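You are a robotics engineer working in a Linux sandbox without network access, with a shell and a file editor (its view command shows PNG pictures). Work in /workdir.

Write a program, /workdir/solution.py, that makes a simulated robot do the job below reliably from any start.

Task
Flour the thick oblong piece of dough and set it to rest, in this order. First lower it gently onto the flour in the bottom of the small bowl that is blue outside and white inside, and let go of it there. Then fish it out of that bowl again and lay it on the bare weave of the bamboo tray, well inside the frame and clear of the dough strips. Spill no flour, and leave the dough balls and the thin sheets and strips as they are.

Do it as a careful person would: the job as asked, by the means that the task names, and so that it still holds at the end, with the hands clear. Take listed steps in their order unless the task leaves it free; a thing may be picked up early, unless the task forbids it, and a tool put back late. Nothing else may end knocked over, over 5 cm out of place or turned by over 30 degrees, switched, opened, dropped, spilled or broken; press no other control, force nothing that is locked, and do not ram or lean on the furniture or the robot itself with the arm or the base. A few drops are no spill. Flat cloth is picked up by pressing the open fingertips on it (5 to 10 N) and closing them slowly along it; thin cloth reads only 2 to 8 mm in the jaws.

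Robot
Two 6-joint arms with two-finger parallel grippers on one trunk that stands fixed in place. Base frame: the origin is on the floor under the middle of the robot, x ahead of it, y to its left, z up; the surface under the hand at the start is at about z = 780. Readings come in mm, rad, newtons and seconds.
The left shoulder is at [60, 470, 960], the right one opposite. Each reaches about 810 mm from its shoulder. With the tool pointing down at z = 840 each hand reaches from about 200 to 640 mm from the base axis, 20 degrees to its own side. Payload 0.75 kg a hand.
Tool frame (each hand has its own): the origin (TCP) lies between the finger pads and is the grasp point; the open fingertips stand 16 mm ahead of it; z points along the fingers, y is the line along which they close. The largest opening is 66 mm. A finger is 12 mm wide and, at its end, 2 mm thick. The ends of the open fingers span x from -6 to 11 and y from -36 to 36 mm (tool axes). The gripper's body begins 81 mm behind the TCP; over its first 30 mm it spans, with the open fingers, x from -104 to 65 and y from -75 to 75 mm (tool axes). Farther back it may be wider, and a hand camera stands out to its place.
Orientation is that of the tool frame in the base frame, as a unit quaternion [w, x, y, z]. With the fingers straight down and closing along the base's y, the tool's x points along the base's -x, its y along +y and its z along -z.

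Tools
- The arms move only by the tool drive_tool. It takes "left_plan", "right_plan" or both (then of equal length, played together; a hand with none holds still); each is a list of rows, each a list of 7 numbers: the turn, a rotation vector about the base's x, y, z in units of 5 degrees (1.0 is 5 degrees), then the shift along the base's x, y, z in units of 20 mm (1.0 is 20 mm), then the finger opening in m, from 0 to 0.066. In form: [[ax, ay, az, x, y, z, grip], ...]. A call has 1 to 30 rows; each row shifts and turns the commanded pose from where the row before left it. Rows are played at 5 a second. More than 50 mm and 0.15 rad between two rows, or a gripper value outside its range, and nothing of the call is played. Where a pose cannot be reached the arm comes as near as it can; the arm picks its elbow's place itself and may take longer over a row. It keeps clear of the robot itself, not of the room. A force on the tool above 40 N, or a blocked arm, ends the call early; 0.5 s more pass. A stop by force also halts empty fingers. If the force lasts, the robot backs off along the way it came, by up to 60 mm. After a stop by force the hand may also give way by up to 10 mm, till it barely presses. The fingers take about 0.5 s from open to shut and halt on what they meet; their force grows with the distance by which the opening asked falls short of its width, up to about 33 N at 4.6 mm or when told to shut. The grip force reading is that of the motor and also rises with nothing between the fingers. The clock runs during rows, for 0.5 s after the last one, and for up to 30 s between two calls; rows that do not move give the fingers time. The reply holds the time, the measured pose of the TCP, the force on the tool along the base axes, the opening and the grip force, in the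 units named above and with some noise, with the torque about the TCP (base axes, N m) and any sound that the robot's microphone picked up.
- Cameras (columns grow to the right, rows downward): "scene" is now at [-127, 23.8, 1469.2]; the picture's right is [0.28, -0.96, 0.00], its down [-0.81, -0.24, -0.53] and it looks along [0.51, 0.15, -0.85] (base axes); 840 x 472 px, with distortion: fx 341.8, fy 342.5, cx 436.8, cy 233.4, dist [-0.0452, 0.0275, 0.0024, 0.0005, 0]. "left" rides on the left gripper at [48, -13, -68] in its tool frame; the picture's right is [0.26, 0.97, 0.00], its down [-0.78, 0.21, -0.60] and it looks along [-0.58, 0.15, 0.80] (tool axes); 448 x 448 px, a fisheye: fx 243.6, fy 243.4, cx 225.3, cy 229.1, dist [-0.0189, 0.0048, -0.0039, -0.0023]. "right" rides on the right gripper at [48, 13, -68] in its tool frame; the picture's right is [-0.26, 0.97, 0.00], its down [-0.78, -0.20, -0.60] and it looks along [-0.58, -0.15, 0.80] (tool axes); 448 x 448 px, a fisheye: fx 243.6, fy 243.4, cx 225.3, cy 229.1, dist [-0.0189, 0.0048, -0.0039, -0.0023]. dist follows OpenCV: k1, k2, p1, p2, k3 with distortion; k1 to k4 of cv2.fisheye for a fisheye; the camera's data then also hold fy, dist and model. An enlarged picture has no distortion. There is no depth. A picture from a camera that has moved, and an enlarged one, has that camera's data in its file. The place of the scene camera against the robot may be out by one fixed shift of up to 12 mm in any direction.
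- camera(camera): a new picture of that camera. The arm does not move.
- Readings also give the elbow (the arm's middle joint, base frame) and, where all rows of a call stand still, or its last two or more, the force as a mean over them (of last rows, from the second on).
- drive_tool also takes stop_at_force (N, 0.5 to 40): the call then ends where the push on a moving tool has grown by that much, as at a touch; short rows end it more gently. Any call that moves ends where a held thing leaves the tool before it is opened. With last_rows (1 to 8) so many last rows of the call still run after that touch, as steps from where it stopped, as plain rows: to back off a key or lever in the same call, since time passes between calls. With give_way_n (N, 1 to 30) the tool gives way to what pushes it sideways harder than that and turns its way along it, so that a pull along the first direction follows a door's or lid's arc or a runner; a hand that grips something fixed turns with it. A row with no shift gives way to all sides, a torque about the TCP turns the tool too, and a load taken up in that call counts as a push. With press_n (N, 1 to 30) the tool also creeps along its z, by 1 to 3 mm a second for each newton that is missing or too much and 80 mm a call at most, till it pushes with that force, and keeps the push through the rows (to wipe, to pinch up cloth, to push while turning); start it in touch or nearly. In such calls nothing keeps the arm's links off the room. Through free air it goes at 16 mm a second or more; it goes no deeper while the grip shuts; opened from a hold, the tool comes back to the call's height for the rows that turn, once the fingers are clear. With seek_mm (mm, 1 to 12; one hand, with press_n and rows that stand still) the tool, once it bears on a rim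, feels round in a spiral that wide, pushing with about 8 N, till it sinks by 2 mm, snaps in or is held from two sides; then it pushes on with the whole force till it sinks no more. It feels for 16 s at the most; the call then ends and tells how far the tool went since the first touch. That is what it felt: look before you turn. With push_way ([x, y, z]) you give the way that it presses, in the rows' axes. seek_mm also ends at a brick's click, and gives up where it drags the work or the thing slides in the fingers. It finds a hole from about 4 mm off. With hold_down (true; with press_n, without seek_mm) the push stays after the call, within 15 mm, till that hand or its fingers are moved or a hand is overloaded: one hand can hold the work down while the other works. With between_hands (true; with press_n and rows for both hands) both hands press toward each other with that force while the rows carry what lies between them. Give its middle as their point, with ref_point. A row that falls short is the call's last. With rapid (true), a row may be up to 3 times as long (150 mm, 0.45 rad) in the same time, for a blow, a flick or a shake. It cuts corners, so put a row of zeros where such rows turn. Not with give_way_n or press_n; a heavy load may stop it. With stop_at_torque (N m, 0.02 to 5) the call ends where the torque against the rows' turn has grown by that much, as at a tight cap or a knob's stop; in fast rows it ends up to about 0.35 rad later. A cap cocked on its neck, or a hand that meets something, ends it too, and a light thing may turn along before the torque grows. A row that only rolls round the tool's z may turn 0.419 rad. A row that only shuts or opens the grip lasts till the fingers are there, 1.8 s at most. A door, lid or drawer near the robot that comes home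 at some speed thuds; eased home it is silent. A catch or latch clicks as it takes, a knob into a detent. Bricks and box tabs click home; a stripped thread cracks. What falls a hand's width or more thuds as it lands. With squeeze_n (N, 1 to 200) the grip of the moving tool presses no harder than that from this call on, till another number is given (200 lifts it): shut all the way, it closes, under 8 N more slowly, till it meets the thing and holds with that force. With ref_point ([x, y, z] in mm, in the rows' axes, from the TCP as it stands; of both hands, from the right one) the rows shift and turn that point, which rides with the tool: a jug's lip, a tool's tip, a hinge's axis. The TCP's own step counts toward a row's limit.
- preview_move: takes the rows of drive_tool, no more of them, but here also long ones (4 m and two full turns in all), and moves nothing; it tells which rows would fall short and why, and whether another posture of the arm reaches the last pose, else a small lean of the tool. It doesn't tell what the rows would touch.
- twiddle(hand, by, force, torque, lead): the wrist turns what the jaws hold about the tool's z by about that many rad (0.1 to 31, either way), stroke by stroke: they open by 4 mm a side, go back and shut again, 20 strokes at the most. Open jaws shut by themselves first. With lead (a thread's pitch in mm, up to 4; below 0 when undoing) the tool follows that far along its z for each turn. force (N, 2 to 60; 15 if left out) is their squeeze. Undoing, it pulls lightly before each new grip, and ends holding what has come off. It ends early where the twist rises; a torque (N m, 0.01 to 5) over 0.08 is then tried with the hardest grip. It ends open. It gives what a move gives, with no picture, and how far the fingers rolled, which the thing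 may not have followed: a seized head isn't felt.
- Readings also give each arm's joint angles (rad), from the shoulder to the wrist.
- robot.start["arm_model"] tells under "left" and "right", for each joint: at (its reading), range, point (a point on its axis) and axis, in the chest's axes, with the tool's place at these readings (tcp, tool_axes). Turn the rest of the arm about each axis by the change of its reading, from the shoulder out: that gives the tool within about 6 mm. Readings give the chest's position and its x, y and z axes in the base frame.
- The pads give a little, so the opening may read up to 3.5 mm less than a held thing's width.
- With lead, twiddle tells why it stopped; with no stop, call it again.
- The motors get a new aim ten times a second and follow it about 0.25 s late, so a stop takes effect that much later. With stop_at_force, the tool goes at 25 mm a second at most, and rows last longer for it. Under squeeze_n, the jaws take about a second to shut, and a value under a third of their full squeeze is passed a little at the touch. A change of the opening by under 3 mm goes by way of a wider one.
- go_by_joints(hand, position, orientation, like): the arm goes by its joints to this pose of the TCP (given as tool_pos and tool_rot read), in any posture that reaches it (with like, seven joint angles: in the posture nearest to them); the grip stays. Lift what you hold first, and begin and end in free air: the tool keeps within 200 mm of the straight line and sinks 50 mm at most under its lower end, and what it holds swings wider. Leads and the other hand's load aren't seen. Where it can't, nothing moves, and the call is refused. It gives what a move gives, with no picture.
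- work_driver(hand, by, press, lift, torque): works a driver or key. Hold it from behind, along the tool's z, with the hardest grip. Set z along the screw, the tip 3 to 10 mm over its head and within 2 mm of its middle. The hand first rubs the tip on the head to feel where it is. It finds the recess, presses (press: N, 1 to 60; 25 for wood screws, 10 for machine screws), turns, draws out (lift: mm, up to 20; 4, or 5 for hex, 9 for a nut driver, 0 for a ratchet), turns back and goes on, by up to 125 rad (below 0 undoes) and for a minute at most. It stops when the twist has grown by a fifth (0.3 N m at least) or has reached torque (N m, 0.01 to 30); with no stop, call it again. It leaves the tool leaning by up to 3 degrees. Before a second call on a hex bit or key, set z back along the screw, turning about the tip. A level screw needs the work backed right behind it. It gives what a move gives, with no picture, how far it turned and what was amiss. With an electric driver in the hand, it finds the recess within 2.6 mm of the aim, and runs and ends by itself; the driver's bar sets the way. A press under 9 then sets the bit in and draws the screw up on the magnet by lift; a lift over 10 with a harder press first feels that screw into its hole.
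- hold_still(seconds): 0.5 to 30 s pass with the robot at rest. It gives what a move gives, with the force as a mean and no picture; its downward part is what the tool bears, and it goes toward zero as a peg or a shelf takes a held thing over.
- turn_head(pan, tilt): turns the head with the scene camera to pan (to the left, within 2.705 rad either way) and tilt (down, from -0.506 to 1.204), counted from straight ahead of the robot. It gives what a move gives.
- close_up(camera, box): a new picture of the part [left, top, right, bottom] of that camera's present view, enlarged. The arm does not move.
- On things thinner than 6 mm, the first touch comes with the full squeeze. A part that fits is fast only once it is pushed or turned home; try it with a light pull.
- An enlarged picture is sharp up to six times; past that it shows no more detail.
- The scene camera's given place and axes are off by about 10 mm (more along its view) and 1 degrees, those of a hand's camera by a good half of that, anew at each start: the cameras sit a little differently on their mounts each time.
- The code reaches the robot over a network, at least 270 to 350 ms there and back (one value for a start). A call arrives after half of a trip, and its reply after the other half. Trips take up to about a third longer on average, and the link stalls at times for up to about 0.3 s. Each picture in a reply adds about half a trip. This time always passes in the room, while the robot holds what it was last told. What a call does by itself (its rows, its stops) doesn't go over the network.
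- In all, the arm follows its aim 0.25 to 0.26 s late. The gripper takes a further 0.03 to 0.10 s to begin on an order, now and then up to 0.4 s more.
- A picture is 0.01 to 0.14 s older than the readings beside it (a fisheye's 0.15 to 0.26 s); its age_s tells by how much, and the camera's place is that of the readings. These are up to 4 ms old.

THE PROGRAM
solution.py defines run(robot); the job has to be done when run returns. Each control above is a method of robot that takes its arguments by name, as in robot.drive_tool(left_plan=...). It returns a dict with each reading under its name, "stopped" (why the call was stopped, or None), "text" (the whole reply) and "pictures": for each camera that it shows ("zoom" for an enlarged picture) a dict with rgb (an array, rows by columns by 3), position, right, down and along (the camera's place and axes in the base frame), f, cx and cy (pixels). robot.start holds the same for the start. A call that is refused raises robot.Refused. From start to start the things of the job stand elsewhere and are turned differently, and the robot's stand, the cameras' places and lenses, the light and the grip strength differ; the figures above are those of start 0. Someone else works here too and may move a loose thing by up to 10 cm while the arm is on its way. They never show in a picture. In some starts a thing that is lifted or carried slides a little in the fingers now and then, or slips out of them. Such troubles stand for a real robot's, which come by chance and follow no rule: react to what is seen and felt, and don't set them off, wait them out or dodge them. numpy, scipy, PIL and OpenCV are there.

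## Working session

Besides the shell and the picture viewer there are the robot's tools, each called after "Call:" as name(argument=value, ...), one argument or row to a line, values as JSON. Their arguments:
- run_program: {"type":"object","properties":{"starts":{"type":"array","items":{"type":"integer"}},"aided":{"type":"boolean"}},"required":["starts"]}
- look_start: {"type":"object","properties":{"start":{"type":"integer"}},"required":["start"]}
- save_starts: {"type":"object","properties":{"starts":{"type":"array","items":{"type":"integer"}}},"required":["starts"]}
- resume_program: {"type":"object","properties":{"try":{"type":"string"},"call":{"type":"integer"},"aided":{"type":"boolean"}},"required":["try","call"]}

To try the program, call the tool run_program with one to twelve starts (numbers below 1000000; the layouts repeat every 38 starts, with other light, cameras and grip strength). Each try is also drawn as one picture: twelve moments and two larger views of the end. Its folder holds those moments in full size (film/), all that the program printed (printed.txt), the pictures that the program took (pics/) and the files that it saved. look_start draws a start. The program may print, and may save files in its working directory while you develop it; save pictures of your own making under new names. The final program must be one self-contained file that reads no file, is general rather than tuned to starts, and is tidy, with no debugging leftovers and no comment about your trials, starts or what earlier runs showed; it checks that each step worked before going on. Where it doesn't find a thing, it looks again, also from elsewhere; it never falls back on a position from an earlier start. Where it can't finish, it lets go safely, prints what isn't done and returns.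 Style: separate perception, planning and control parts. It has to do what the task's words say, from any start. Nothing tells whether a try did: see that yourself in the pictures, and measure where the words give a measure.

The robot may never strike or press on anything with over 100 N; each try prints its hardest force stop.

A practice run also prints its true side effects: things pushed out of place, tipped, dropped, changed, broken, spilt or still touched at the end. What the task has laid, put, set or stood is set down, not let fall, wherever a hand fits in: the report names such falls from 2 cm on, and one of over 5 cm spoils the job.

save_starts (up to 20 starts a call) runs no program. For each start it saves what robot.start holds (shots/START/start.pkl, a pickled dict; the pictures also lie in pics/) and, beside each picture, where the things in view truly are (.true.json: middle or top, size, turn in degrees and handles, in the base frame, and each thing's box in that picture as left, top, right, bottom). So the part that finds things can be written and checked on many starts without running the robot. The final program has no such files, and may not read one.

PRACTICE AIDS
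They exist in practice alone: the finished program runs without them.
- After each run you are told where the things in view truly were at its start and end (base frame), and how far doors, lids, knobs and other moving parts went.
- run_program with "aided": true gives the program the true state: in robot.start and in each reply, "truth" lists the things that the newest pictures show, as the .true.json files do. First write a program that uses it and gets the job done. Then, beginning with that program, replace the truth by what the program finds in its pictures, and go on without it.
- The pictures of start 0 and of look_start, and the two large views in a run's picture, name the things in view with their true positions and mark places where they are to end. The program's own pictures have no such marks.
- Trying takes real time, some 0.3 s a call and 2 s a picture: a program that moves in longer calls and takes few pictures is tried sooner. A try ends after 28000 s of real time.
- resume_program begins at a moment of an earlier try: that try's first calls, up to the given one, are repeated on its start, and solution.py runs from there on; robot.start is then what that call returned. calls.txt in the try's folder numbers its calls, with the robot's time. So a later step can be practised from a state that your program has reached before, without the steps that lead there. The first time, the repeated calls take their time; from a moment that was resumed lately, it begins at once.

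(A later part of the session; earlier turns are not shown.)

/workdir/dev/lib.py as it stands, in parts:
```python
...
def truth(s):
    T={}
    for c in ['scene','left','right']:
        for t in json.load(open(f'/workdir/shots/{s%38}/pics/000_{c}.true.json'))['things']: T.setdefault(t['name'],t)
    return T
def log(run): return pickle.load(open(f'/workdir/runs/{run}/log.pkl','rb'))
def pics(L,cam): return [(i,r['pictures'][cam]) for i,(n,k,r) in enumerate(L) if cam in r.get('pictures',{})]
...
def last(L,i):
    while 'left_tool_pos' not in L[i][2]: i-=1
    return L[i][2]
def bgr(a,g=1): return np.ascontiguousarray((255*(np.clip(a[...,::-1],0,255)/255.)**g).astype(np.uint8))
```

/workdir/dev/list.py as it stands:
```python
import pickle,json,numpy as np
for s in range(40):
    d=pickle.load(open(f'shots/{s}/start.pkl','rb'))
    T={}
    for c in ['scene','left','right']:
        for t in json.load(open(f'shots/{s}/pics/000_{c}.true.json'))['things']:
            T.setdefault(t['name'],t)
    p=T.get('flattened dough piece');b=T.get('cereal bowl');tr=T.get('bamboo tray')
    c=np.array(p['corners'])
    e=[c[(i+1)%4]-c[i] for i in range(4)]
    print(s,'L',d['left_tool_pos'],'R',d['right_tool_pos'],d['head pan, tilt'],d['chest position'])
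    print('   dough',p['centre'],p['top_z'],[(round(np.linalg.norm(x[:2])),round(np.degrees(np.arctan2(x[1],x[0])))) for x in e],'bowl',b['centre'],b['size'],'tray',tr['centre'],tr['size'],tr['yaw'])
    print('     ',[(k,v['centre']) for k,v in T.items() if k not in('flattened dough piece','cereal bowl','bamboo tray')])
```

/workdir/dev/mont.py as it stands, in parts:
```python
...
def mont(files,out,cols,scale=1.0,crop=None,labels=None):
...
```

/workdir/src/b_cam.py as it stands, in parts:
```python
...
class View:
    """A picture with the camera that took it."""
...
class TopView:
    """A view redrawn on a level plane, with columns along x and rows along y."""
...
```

```bash
cd /workdir && cat dev/lib.py dev/mont.py dev/x_base.py dev/arm0.py dev/x5.py dev/fc.py; nproc; free -g
```

```text
import glob,pickle,json,sys,time
for f in sorted(glob.glob('/workdir/src/*.py')): exec(open(f).read())
from mont import mont
np.set_printoptions(precision=2,suppress=True,linewidth=200)
def start(s): return pickle.load(open(f'/workdir/shots/{s}/start.pkl','rb'))
def truth(s):
    T={}
    for c in ['scene','left','right']:
        for t in json.load(open(f'/workdir/shots/{s%38}/pics/000_{c}.true.json'))['things']: T.setdefault(t['name'],t)
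    return T
def log(run): return pickle.load(open(f'/workdir/runs/{run}/log.pkl','rb'))
def pics(L,cam): return [(i,r['pictures'][cam]) for i,(n,k,r) in enumerate(L) if cam in r.get('pictures',{})]
def pose(r,h):
    q=r[h+'_tool_rot']; return np.array(r[h+'_tool_pos'],float),Rotation.from_quat(list(q[1:])+[q[0]]).as_matrix()
def last(L,i):
    while 'left_tool_pos' not in L[i][2]: i-=1
    return L[i][2]
def bgr(a,g=1): return np.ascontiguousarray((255*(np.clip(a[...,::-1],0,255)/255.)**g).astype(np.uint8))
import sys,cv2,numpy as np
def mont(files,out,cols,scale=1.0,crop=None,labels=None):
    ims=[]
    for i,f in enumerate(files):
        im=cv2.imread(f) if isinstance(f,str) else f
        if crop: im=im[crop[1]:crop[3],crop[0]:crop[2]]
        im=cv2.resize(im,None,fx=scale,fy=scale,interpolation=cv2.INTER_AREA if scale<1 else cv2.INTER_CUBIC)
        lab=labels[i] if labels else (f[-28:] if isinstance(f,str) else str(i))
        cv2.putText(im,str(lab),(3,14),0,0.45,(0,255,255),1)
        ims.append(im)
    h=max(i.shape[0] for i in ims);w=max(i.shape[1] for i in ims)
    rows=(len(ims)+cols-1)//cols
    M=np.zeros((rows*h,cols*w,3),np.uint8)
    for i,im in enumerate(ims):
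        M[i//cols*h:i//cols*h+im.shape[0],i%cols*w:i%cols*w+im.shape[1]]=im
    cv2.imwrite(out,M)
if __name__=='__main__':
    mont(sys.argv[4:],sys.argv[1],int(sys.argv[2]),float(sys.argv[3]))
import numpy as np, pickle, time
from scipy.spatial.transform import Rotation as Rot
np.set_printoptions(precision=2,suppress=True,linewidth=200)
DOWN=np.diag([-1.,1,-1])
def RZ(a): return Rot.from_rotvec([0,0,np.radians(a)]).as_matrix()
def pose(r,h):
    q=r[h+'_tool_rot']; return np.array(r[h+'_tool_pos'],float),Rot.from_quat(list(q[1:])+[q[0]]).as_matrix()
class X:
    def __init__(s,robot):
        s.robot=robot; s.r=robot.start; s.log=[('start',{},s.r)]
        s.cmd={h:pose(s.r,h) for h in('left','right')}; s.g={'left':.066,'right':.066}
    def call(s,name,**k):
        t=time.time()
        r=getattr(s.robot,name)(**k); s.log.append((name,k,r))
        if 'left_tool_pos' in r: s.r=r
        print(len(s.log)-1,name,'t',r.get('t'),'stopped',(r.get('stopped') or '')[:70],list(r.get('pictures',{})))
        return r
    def show(s,h):
        p,R=pose(s.r,h); cp,cR=s.cmd[h]
        print('   ',h,'p',p,'err',p-cp,'rot',np.degrees(Rot.from_matrix(R@cR.T).as_rotvec()),'F',s.r[h+'_force'],'gap',s.r[h+'_finger_gap'],s.r[h+'_finger_force'],s.r[h+'_joint angles'])
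    def rows(s,h,p,R,step=35,hold=0,g=None,n=None):
        cp,cR=s.cmd[h]; d=np.array(p,float)-cp; w=Rot.from_matrix(R@cR.T).as_rotvec()
        if g is not None: s.g[h]=g
        n=n or int(max(1,np.ceil(np.linalg.norm(d)/step),np.ceil(np.linalg.norm(w)/0.13)))
        s.cmd[h]=(np.array(p,float),R)
        return [[*(np.degrees(w)/5/n),*(d/20/n),s.g[h]]]*n+[[0,0,0,0,0,0,s.g[h]]]*hold
    def go(s,h,p,R,step=35,hold=0,g=None,**k):
        rows=[[float(v) for v in r] for r in s.rows(h,p,R,step,hold,g)]
        r=s.call('drive_tool',**{h+'_plan':rows},**k); s.show(h); return r
    def truth(s,name):
        for _,_,r in s.log[::-1]:
            for t in (r.get('truth') or []):
                if isinstance(t,dict) and t.get('name')==name: return t
    def dough(s):
        t=s.truth('flattened dough piece'); print('    dough',t['centre'],t['top_z'],np.array(t['corners']).astype(int).tolist())
    def save(s): pickle.dump(s.log,open('log.pkl','wb'))
    def zoom(s,P,half):
        c=[r['pictures']['scene'] for _,_,r in s.log if 'scene' in r.get('pictures',{})][-1]
        d=np.array(P)-c['position']; z=d@c['along']; u=c['cx']+c['f']*(d@c['right'])/z; v=c['cy']+c['f']*(d@c['down'])/z
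        k=half*c['f']/z
        return s.call('close_up',camera='scene',box=[int(max(0,u-k)),int(max(0,v-k)),int(u+k),int(v+k)])
def run(robot):
    x=X(robot)
    try: main(x)
    finally: x.save()

class Arm0:
    PLAY = np.array([0.006, 0.042, 0.018, 0.009, 0.011, 0.006])
    def __init__(s,x,side):
        s.x=x; s.side=side; s.kin=Kinematics(x.r,side); s.cmd=pose(x.r,side); s.gap=66.
        s.mid=np.array([0,-0.006,-0.003,0,0,0.]); s.lag=np.zeros(6)
    def q(s): return s.kin.inverse(*pose(s.x.r,s.side),np.array(s.x.r[s.side+'_joint angles'])[s.kin.used])
    def unwrap(s,h,p):
        c=bearing(p-s.kin.shoulder)+np.pi
        return c+wrap(h-c)
    def plan(s,p,R,step=30,gap=None):
        p=np.array(p,float);p0,R0=pose(s.x.r,s.side); h0,t0=split_axes(R0); h1,t1=split_axes(R)
        h0=s.unwrap(h0,p0);h1=s.unwrap(h1,p)
        if gap is not None: s.gap=gap
        n=int(max(1,np.ceil(np.linalg.norm(p-p0)/step),np.ceil(np.hypot(h1-h0,np.linalg.norm(t1-t0))/0.11)))
        q=s.q(); lag=s.kin.inverse(*s.cmd,q)-q; rows=[]; s.q0=q; way=np.zeros(6)
        for k in range(1,n+1):
            f=k/n
            qn=s.kin.inverse(p0+f*(p-p0),rotation(t0+f*(t1-t0))@tool_axes(h0+f*(h1-h0)),q)
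            d=qn-q; w=np.clip(np.abs(d)/0.002,0,1)
            way=np.where(d*way>0,way+d,d)
            lag=lag+w*(s.mid+np.sign(d)*s.PLAY/2-lag); q=qn
            cp,cR,_=s.kin.forward(q+lag)
            dp=cp-s.cmd[0];dw=rotation_vector(cR@s.cmd[1].T); m=int(max(1,np.ceil(np.linalg.norm(dp)/48),np.ceil(np.linalg.norm(dw)/0.145)))
            rows+=[[*map(float,np.degrees(dw)/5/m),*map(float,dp/20/m),s.gap/1000]]*m; s.cmd=(cp,cR)
        s.way=way; s.goal=(p,R)
        return rows
    def after(s):
        q=s.q(); lag=s.kin.inverse(*s.cmd,q)-q
        moved=np.abs(s.way)>0.01
        s.mid=np.where(moved,s.mid+0.8*(lag-np.sign(s.way)*s.PLAY/2-s.mid),s.mid)
        p,R=pose(s.x.r,s.side)
        print('   ',s.side[0],p,'err',p-s.goal[0],'rot',np.degrees(rotation_vector(R@s.goal[1].T)),'way',(np.sign(s.way)*moved).astype(int),'lag',np.round(lag*1000).astype(int),'reach',round(np.linalg.norm(p-200*R[:,2]-s.kin.shoulder)))
        s.x.log[-1][2]['dbg']=dict(side=s.side,way=s.way,lag=lag,q=q,goal=s.goal)
    def go(s,p,R,step=30,gap=None,**k):
        rows=s.plan(p,R,step,gap)
        for i in range(0,len(rows),30): r=s.x.call('drive_tool',**{s.side+'_plan':rows[i:i+30]},**k)
        s.after(); return r
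    def tip(s,p,R,**k): return s.go(np.array(p,float)-16*R[:,2],R,**k)
    def pic(s): s.x.call('camera',camera=s.side)
def lean_for(a,xy):
    D=np.linalg.norm(xy[:2]-a.kin.shoulder[:2]); return np.arcsin(max(0,D-594)/216)
def main(x):
    np.set_printoptions(precision=1)
    d=np.array(x.truth('flattened dough piece')['centre']); b=np.array(x.truth('cereal bowl')['centre']); t=np.array(x.truth('bamboo tray')['centre'])
    L=Arm0(x,'left');Rr=Arm0(x,'right')
    x.call('turn_head',pan=0.1,tilt=0.85)
    L.go([300,600,1050],tool_axes(np.pi)); Rr.go([300,-520,1060],tool_axes(np.pi/2))
    x.call('camera',camera='scene')
    x.zoom(d,130);x.zoom(b,130);x.zoom(t,170); x.zoom([500,100,780],300)
    R=tool_axes(np.pi/2)
    Rr.tip([d[0]-50,d[1]-30,900],R); Rr.pic()
    for z in (880,840,810): Rr.tip([d[0],d[1],z],R,step=12); Rr.pic()
    Rr.tip([d[0],d[1],890],R,step=15); Rr.pic()
    for a in (Rr,L):
        b=np.array(x.truth('cereal bowl')['centre'])
        le=lean_for(a,b); h=bearing(b-a.kin.shoulder)+0.25
        R=tool_axes(h,le) if le>0 else tool_axes(np.pi/2); print('lean',np.degrees(le))
        u=direction(bearing(b-a.kin.shoulder))
        a.tip([*(b[:2]-70*u),910],R,step=25); a.pic()
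        for z in (890,860): a.tip([b[0],b[1],z],R,step=12); a.pic()
        x.zoom([b[0],b[1],900],80)
        for g in (46,26): a.tip([b[0],b[1],860],R,gap=g); a.pic()
        a.tip([b[0],b[1],820],R,step=10); a.pic()
        a.tip([b[0],b[1],900],R,step=12)
        if a is Rr: a.tip([330,-330,1000],R,gap=66)
    t=np.array(x.truth('bamboo tray')['centre'])
    L.tip([420,t[1]-40,900],tool_axes(np.pi/2),gap=66); L.pic()
    p=t+[-80,-20,0]; R=tool_axes(np.pi,-lean_for(L,p))
    for z in (890,830): L.tip([p[0],p[1],z],R,step=20); L.pic()
    L.tip([p[0],p[1],900],R)
    print('\n'*3000)
from lib import *
cams=[]
for s in (0,2,8,14,28):
    L=log(f'010_start{s}')
    for h in('right','left'):
        P=pics(L,h); c=HandCamera(P[0][1],*pose(L[0][2],h),66); c.shots=[]
        for i,p in (P[7:12] if h=='right' else P[2:7]): c.remember(p,last(L,i)[h+'_finger_gap'])
        c.P=P; c.name=f'{s}{h}'
        t=time.time(); print(s,h,c.calibrate(),c.error,time.time()-t, np.std([c.tool_pose(p)[0]-pose(last(L,i),h)[0] for i,p in P],0)); cams.append(c)
for it in range(3):
    def cost(v):
        HandCamera.OUTLINE=O0+np.array([[v[0],v[1],0],[v[2],v[3],0],[-v[2],v[4],v[7]],[v[5],v[6],0]])
        return -np.mean([c._contrast(c.error,np.zeros((1,3)),1.3)[0] for c in cams])+0.0003*np.sum(v**2)
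    O0=HandCamera.OUTLINE.copy()
    r=minimize(cost,np.zeros(8),method='L-BFGS-B',options={'eps':0.05,'maxiter':15}); cost(r.x); print(r.fun,HandCamera.OUTLINE.round(1).tolist())
    for c in cams: c.calibrate()
ims=[]
for c in cams:
    print(c.name,c.error)
    im,g=c.shots[2]; o=bgr(np.exp(im)-8,0.5)
    for f in c._both_fingers(c.OUTLINE,g):
        pts=np.concatenate([np.linspace(f[k],f[k+1],8) for k in range(3)])
        for u in c._pixels(pts,c.error): o[int(round(u[1])),int(round(u[0]))]=(0,0,255)
    m=c._clear_pixels(g); o[cv2.Canny(m*255,1,2)>0]=(255,0,0)
    ims.append(o)
mont(ims[:6],'/tmp/m.png',3,1.3)
2
               total        used        free      shared  buff/cache   available
Mem:               3           0           3           0           0           3
Swap:              0           0           0
```

```bash
cd /workdir/dev && cat > t1.py <<'E'
from lib import *
ims=[]
for s in (0,2,8,14,19,28):
    L=log(f'010_start{s}')
    ims.append(bgr(L[8][2]['pictures']['zoom']['rgb']))
mont(ims,'/tmp/m.png',2,1.0)
E
python t1.py
```

```text
(no output)
```

View /tmp/m.png

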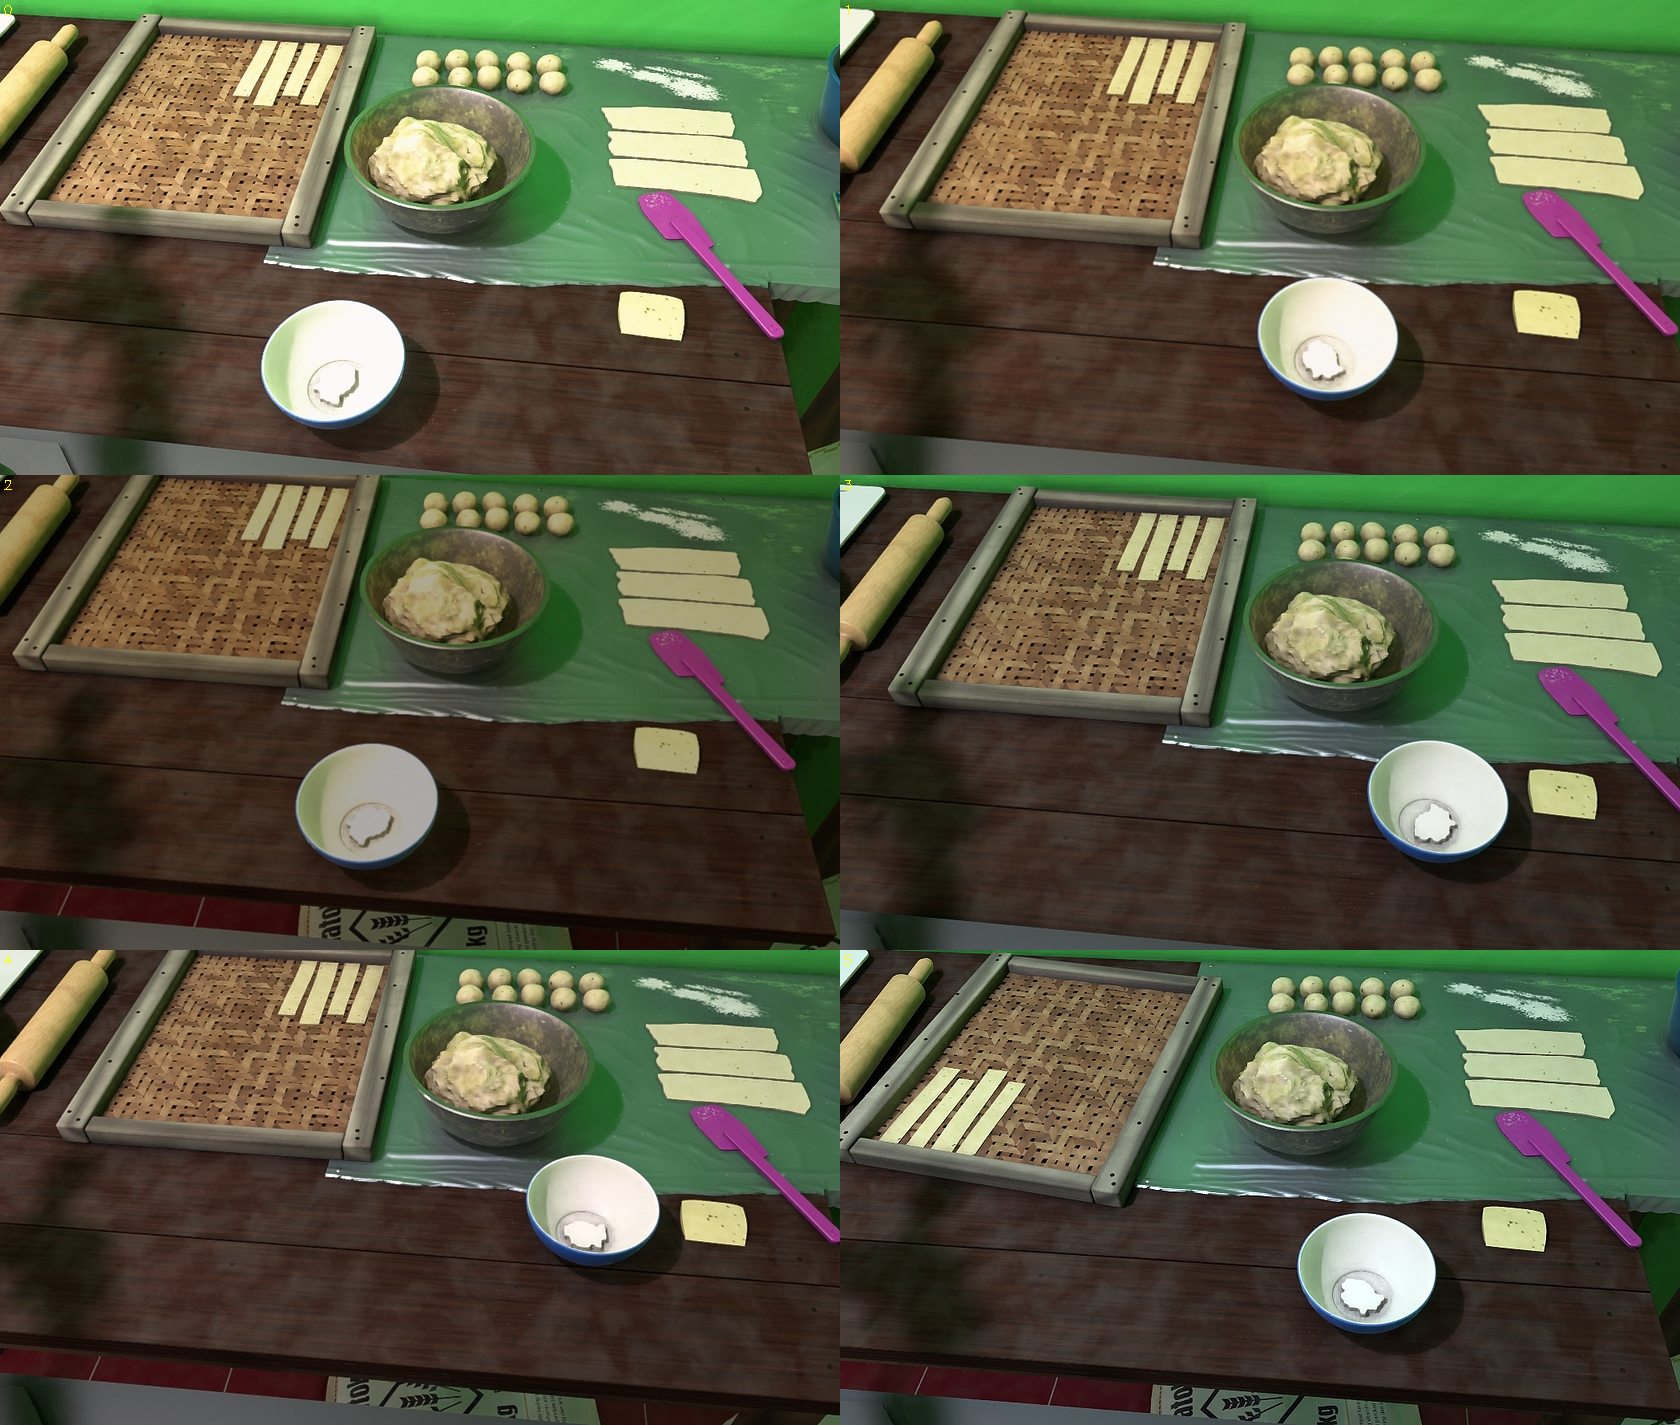

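```bash
cd /workdir/dev && cat > t1.py <<'E'
from lib import *
ims=[]
for s in (0,14):
    L=log(f'010_start{s}')
    P=pics(L,'right')
    for k in (0,1,2,3,4,6,7,11): ims.append(bgr(P[k][1]['rgb']))
mont(ims,'/tmp/m.png',4,1.0)
E
python t1.py; python list.py | head -50
```

```text
Traceback (most recent call last):
  File "/workdir/dev/list.py", line 3, in <module>
    d=pickle.load(open(f'shots/{s}/start.pkl','rb'))
                  ~~~~^^^^^^^^^^^^^^^^^^^^^^^^^^^^^
FileNotFoundError: [Errno 2] No such file or directory: 'shots/0/start.pkl'
```

View /tmp/m.png

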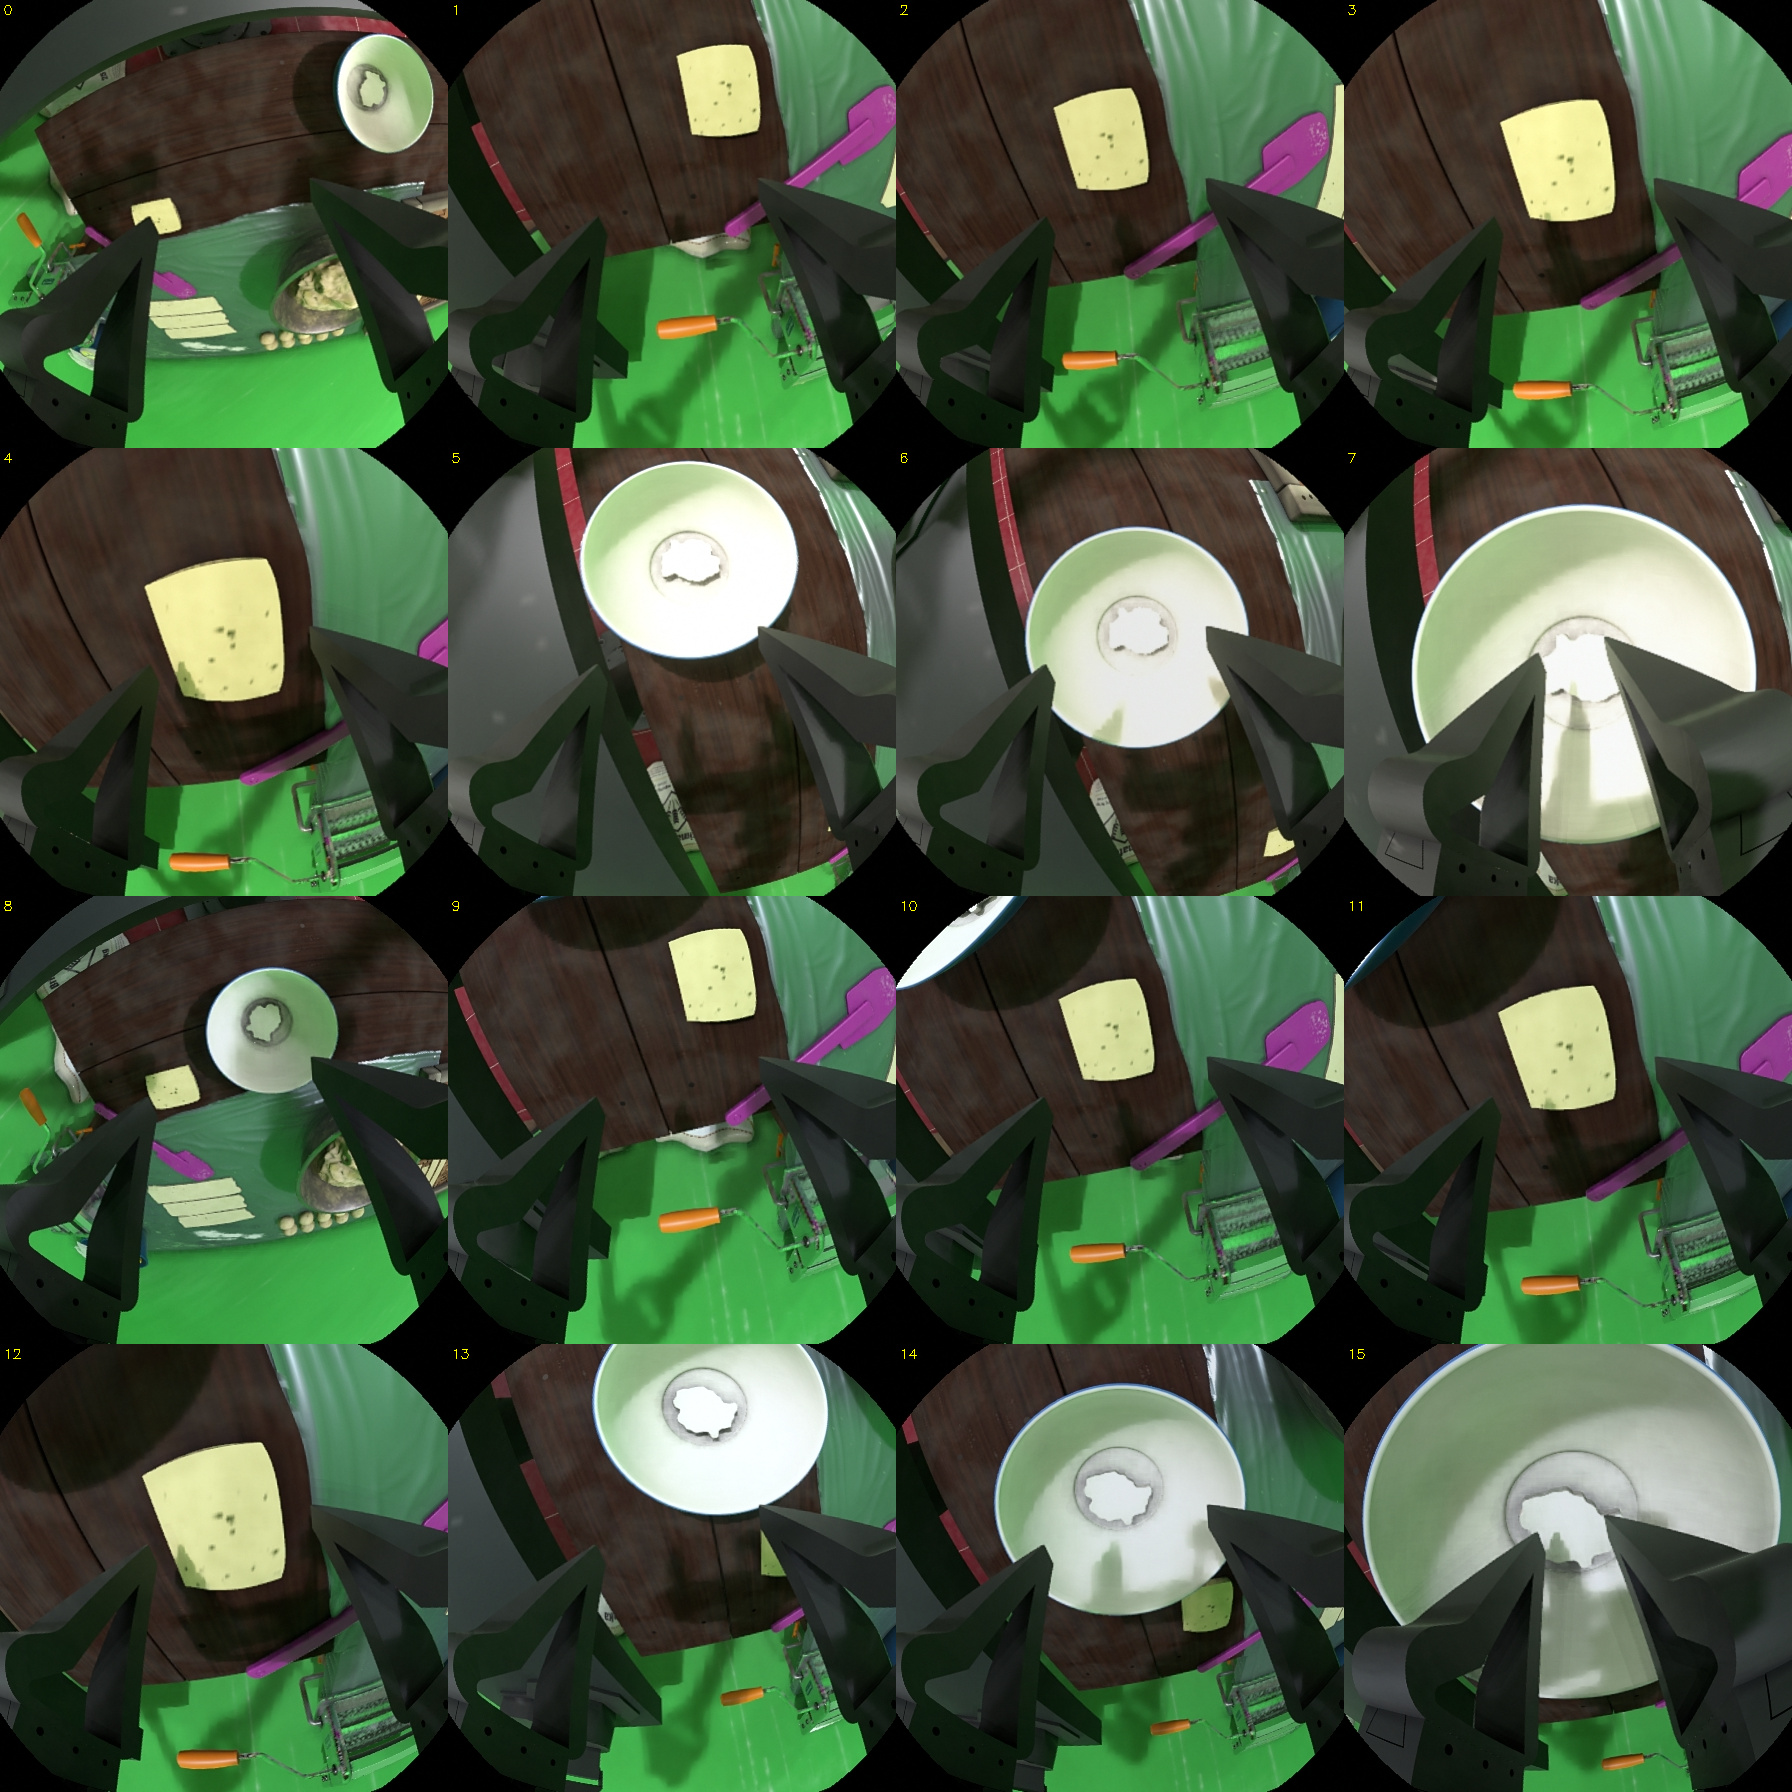

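```bash
cd /workdir/dev && cat > t1.py <<'E'
from lib import *
ims=[]
for s in (0,2,14,28):
    L=log(f'010_start{s}')
    T=truth(s); d=T['flattened dough piece']; print(d)
    v=View(L[5][2]['pictures']['zoom'])
    t=TopView(v,d['centre'],70,789,0.4)
    m=(t.rgb[...,0]>0.5*t.rgb[175,175,0]+30)&(t.rgb[...,0]>1.1*t.rgb[...,2])
    lab,n=ndimage.label(m); m=ndimage.binary_fill_holes(lab==lab[175,175])
    w=m.sum(1)*0.4; print(w[w>0][::10], (w>0).sum()*0.4, t.xy[m].mean(0), m.sum()*.16)
    ims.append(bgr(t.rgb))
mont(ims,'/tmp/m.png',4,1.0)
E
python t1.py; cd ..; python dev/list.py | cut -c1-200 | head -42
```

```text
{'name': 'flattened dough piece', 'centre': [427.0, -165.0, 784.0], 'corners': [[450.0, -132.0, 788.0], [401.0, -132.0, 782.0], [397.0, -195.0, 782.0], [446.0, -201.0, 788.0]], 'top_z': 789.0, 'box': [564, 213, 597, 239]}
[14.8 45.6 60.4 61.2 61.6 61.6 62.  62.4 62.  62.  62.  62.4 62.  61.6 61.6 60.8 60.4 59.2 54.4  4.8] 76.4 [ 404.87 -178.42] 4438.400000000001
{'name': 'flattened dough piece', 'centre': [427.0, -265.0, 784.0], 'corners': [[450.0, -232.0, 788.0], [401.0, -232.0, 782.0], [397.0, -295.0, 782.0], [446.0, -301.0, 788.0]], 'top_z': 789.0, 'box': [474, 173, 508, 197]}
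[ 1.6 45.6 60.4 61.2 62.  62.4 62.4 62.4 62.4 62.  62.4 62.4 62.  62.  62.  61.6 60.4 59.6 57.6 18.8] 76.80000000000001 [ 412.52 -242.47] 4464.96
{'name': 'flattened dough piece', 'centre': [427.0, -265.0, 784.0], 'corners': [[450.0, -232.0, 788.0], [400.0, -232.0, 782.0], [397.0, -295.0, 782.0], [446.0, -301.0, 788.0]], 'top_z': 789.0, 'box': [456, 143, 485, 164]}
[16.  46.  60.4 62.4 62.4 62.8 62.8 62.8 63.2 63.2 63.2 63.2 62.8 63.2 62.8 62.4 61.6 60.4 59.2] 76.0 [ 407.06 -260.51] 4545.76
{'name': 'flattened dough piece', 'centre': [477.0, -215.0, 784.0], 'corners': [[500.0, -182.0, 788.0], [450.0, -182.0, 782.0], [447.0, -245.0, 782.0], [496.0, -251.0, 788.0]], 'top_z': 789.0, 'box': [486, 198, 512, 215]}
[15.2 47.6 61.6 62.4 63.2 62.8 62.8 63.2 63.2 63.6 63.2 63.2 63.2 62.8 62.8 62.4 61.6 60.4 59.2 14.8] 76.4 [ 460.59 -208.94] 4528.32
0 L [355.8, 342.6, 1126.5] R [289.8, -12.8, 1032.2] [0.288, 1.009] [-0.1, -0.1, 959.9]
   dough [427.0, -165.0, 784.0] 789.0 [(49, 180), (63, -94), (49, -7), (69, 87)] bowl [283.0, 183.0, 814.0] [150.0, 148.0, 68.0] tray [730.0, 472.0, 796.0] [420.0, 490.0, 32.0] -90.0
      [('floury dough bowl', [608.0, 108.0, 827.0]), ('dough lump', [616.0, 124.0, 827.0]), ('purple spatula', [522.0, -246.0, 784.0])]
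1 L [323.1, 265.2, 1059.8] R [353.3, -27.3, 1031.4] [0.339, 0.965] [-0.0, -0.2, 960.0]
   dough [427.0, -215.0, 784.0] 789.0 [(49, 180), (63, -94), (49, -7), (69, 87)] bowl [280.0, 116.0, 814.0] [150.0, 148.0, 68.0] tray [742.0, 454.0, 796.0] [420.0, 490.0, 32.0] 89.0
      [('floury dough bowl', [608.0, 58.0, 827.0]), ('dough lump', [616.0, 74.0, 827.0]), ('purple spatula', [522.0, -296.0, 784.0])]
2 L [306.7, 178.5, 1115.6] R [277.3, -84.8, 1079.0] [-0.185, 1.004] [-0.0, 0.0, 960.2]
   dough [427.0, -265.0, 784.0] 789.0 [(49, 180), (63, -94), (49, -7), (69, 87)] bowl [328.0, -4.0, 814.0] [150.0, 148.0, 68.0] tray [730.0, 373.0, 796.0] [420.0, 490.0, 32.0] -90.0
      [('floury dough bowl', [608.0, 8.0, 827.0]), ('dough lump', [616.0, 24.0, 827.0])]
3 L [396.7, 398.5, 1107.1] R [352.3, -35.9, 1031.9] [0.019, 0.853] [-0.1, 0.1, 960.0]
   dough [427.0, -215.0, 784.0] 789.0 [(49, 180), (63, -94), (49, -7), (69, 87)] bowl [303.0, 143.0, 814.0] [150.0, 148.0, 68.0] tray [680.0, 440.0, 796.0] [420.0, 490.0, 32.0] -95.0
      [('floury dough bowl', [608.0, 58.0, 827.0]), ('dough lump', [616.0, 74.0, 827.0]), ('purple spatula', [522.0, -296.0, 784.0])]
4 L [287.5, 207.9, 1136.8] R [284.2, -55.4, 1071.0] [-0.124, 0.838] [-0.0, -0.2, 959.8]
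   dough [427.0, -215.0, 784.0] 789.0 [(49, 180), (63, -94), (49, -7), (69, 87)] bowl [373.0, 93.0, 814.0] [150.0, 148.0, 68.0] tray [730.0, 423.0, 796.0] [420.0, 490.0, 32.0] -90.0
      [('floury dough bowl', [608.0, 58.0, 827.0]), ('dough lump', [616.0, 74.0, 827.0]), ('purple spatula', [522.0, -296.0, 784.0])]
5 L [298.7, 190.9, 1114.6] R [265.7, -117.4, 1090.2] [0.169, 0.841] [-0.2, 0.1, 960.1]
   dough [477.0, -215.0, 784.0] 789.0 [(49, 180), (63, -94), (49, -7), (69, 87)] bowl [325.0, -41.0, 814.0] [150.0, 148.0, 68.0] tray [775.0, 445.0, 796.0] [420.0, 490.0, 32.0] 93.0
      []
6 L [345.2, 324.8, 1088.8] R [351.2, -46.2, 1032.7] [-0.208, 0.915] [0.0, 0.0, 960.2]
   dough [427.0, -215.0, 784.0] 789.0 [(50, 180), (63, -93), (49, -7), (69, 87)] bowl [328.0, 155.0, 814.0] [150.0, 148.0, 68.0] tray [730.0, 422.0, 796.0] [420.0, 490.0, 32.0] -90.0
      [('floury dough bowl', [608.0, 58.0, 827.0]), ('dough lump', [616.0, 74.0, 827.0]), ('purple spatula', [522.0, -296.0, 784.0])]
7 L [364.7, 258.6, 1057.8] R [352.7, -33.9, 1031.9] [-0.148, 0.792] [-0.2, 0.0, 959.9]
   dough [427.0, -165.0, 784.0] 789.0 [(49, 180), (63, -94), (49, -7), (69, 87)] bowl [304.0, 57.0, 814.0] [150.0, 148.0, 68.0] tray [730.0, 473.0, 796.0] [420.0, 490.0, 32.0] -90.0
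      [('floury dough bowl', [608.0, 108.0, 827.0]), ('dough lump', [616.0, 124.0, 827.0]), ('purple spatula', [522.0, -246.0, 784.0])]
8 L [337.3, 248.5, 1059.8] R [353.5, -27.2, 1032.3] [0.421, 0.932] [-0.0, 0.0, 960.0]
   dough [477.0, -215.0, 784.0] 789.0 [(49, 180), (63, -94), (49, -7), (69, 87)] bowl [326.0, 125.0, 814.0] [150.0, 148.0, 68.0] tray [780.0, 423.0, 796.0] [420.0, 490.0, 32.0] -90.0
      [('floury dough bowl', [658.0, 58.0, 827.0]), ('dough lump', [666.0, 74.0, 827.0]), ('purple spatula', [572.0, -296.0, 784.0])]
9 L [353.3, 224.0, 1062.8] R [343.4, -85.0, 1032.9] [-0.195, 0.859] [0.0, -0.1, 960.0]
   dough [427.0, -265.0, 784.0] 789.0 [(49, 180), (63, -94), (49, -7), (69, 87)] bowl [322.0, 58.0, 814.0] [150.0, 148.0, 68.0] tray [730.0, 373.0, 796.0] [420.0, 490.0, 32.0] -90.0
      [('floury dough bowl', [608.0, 8.0, 827.0]), ('dough lump', [616.0, 24.0, 827.0]), ('purple spatula', [522.0, -346.0, 784.0])]
10 L [327.2, 137.5, 1034.3] R [265.0, -117.5, 1101.1] [0.087, 0.785] [-0.1, 0.2, 960.2]
   dough [427.0, -215.0, 784.0] 789.0 [(49, 180), (63, -94), (49, -7), (69, 87)] bowl [350.0, -80.0, 814.0] [150.0, 148.0, 68.0] tray [730.0, 423.0, 796.0] [420.0, 490.0, 32.0] -90.0
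      [('floury dough bowl', [608.0, 58.0, 827.0]), ('dough lump', [616.0, 74.0, 827.0])]
11 L [318.6, 155.5, 1061.2] R [335.6, -113.4, 1033.1] [0.12, 0.904] [-0.1, 0.1, 959.8]
   dough [427.0, -265.0, 784.0] 789.0 [(50, 180), (63, -93), (49, -7), (69, 87)] bowl [324.0, 48.0, 814.0] [150.0, 148.0, 68.0] tray [743.0, 414.0, 796.0] [420.0, 490.0, 32.0] 89.0
      [('floury dough bowl', [608.0, 8.0, 827.0]), ('dough lump', [616.0, 24.0, 827.0]), ('purple spatula', [522.0, -346.0, 784.0])]
12 L [307.4, 176.9, 1086.4] R [284.7, -54.9, 1062.7] [0.328, 0.78] [-0.0, -0.1, 960.2]
   dough [477.0, -215.0, 784.0] 789.0 [(49, 180), (63, -94), (49, -7), (69, 87)] bowl [365.0, 30.0, 814.0] [150.0, 148.0, 68.0] tray [740.0, 459.0, 796.0] [420.0, 490.0, 32.0] 95.0
      []
13 L [268.5, 110.6, 1088.4] R [317.3, -157.7, 1065.4] [0.005, 0.927] [0.1, -0.0, 960.1]
   dough [477.0, -265.0, 784.0] 789.0 [(49, 180), (63, -94), (49, -7), (69, 87)] bowl [412.0, -47.0, 814.0] [150.0, 148.0, 68.0] tray [780.0, 373.0, 796.0] [420.0, 490.0, 32.0] -90.0
      [('purple spatula', [572.0, -346.0, 784.0])]
```

View /tmp/m.png

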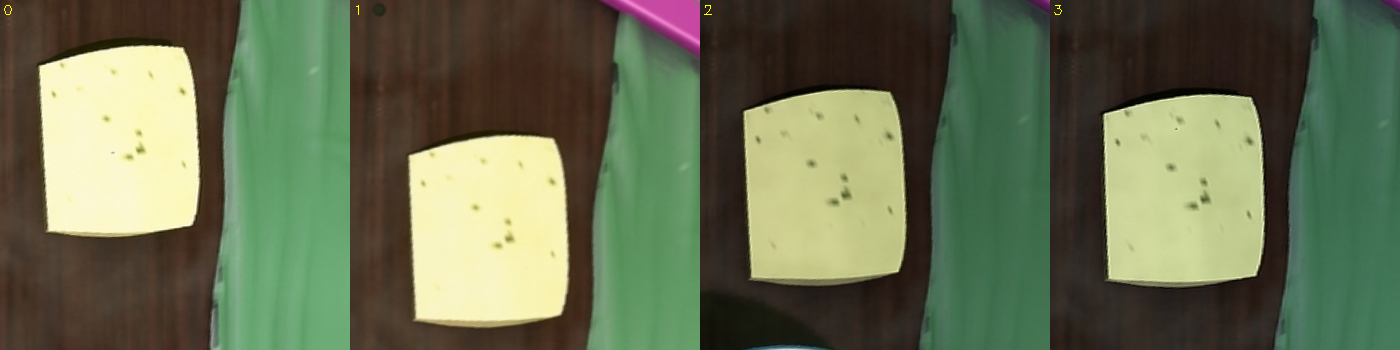

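```bash
cd /workdir/dev && cat > t1.py <<'E'
from lib import *
ims=[];lab=[]
for r in ('008_start2',):
    L=log(r)
    for i,(n,k,rr) in enumerate(L):
        for c,p in rr.get('pictures',{}).items():
            if c in('zoom','right') and i>0:
                im=bgr(p['rgb'])
                if c=='zoom': im=im[13:461,196:644]
                ims.append(im); lab.append(f"{i} {last(L,i)['right_tool_pos'][2]} g{last(L,i)['right_finger_gap']}")
print(len(ims))
mont(ims[-12:],'/tmp/m.png',4,0.8,labels=lab[-12:])
E
python t1.py
```

```text
5
```

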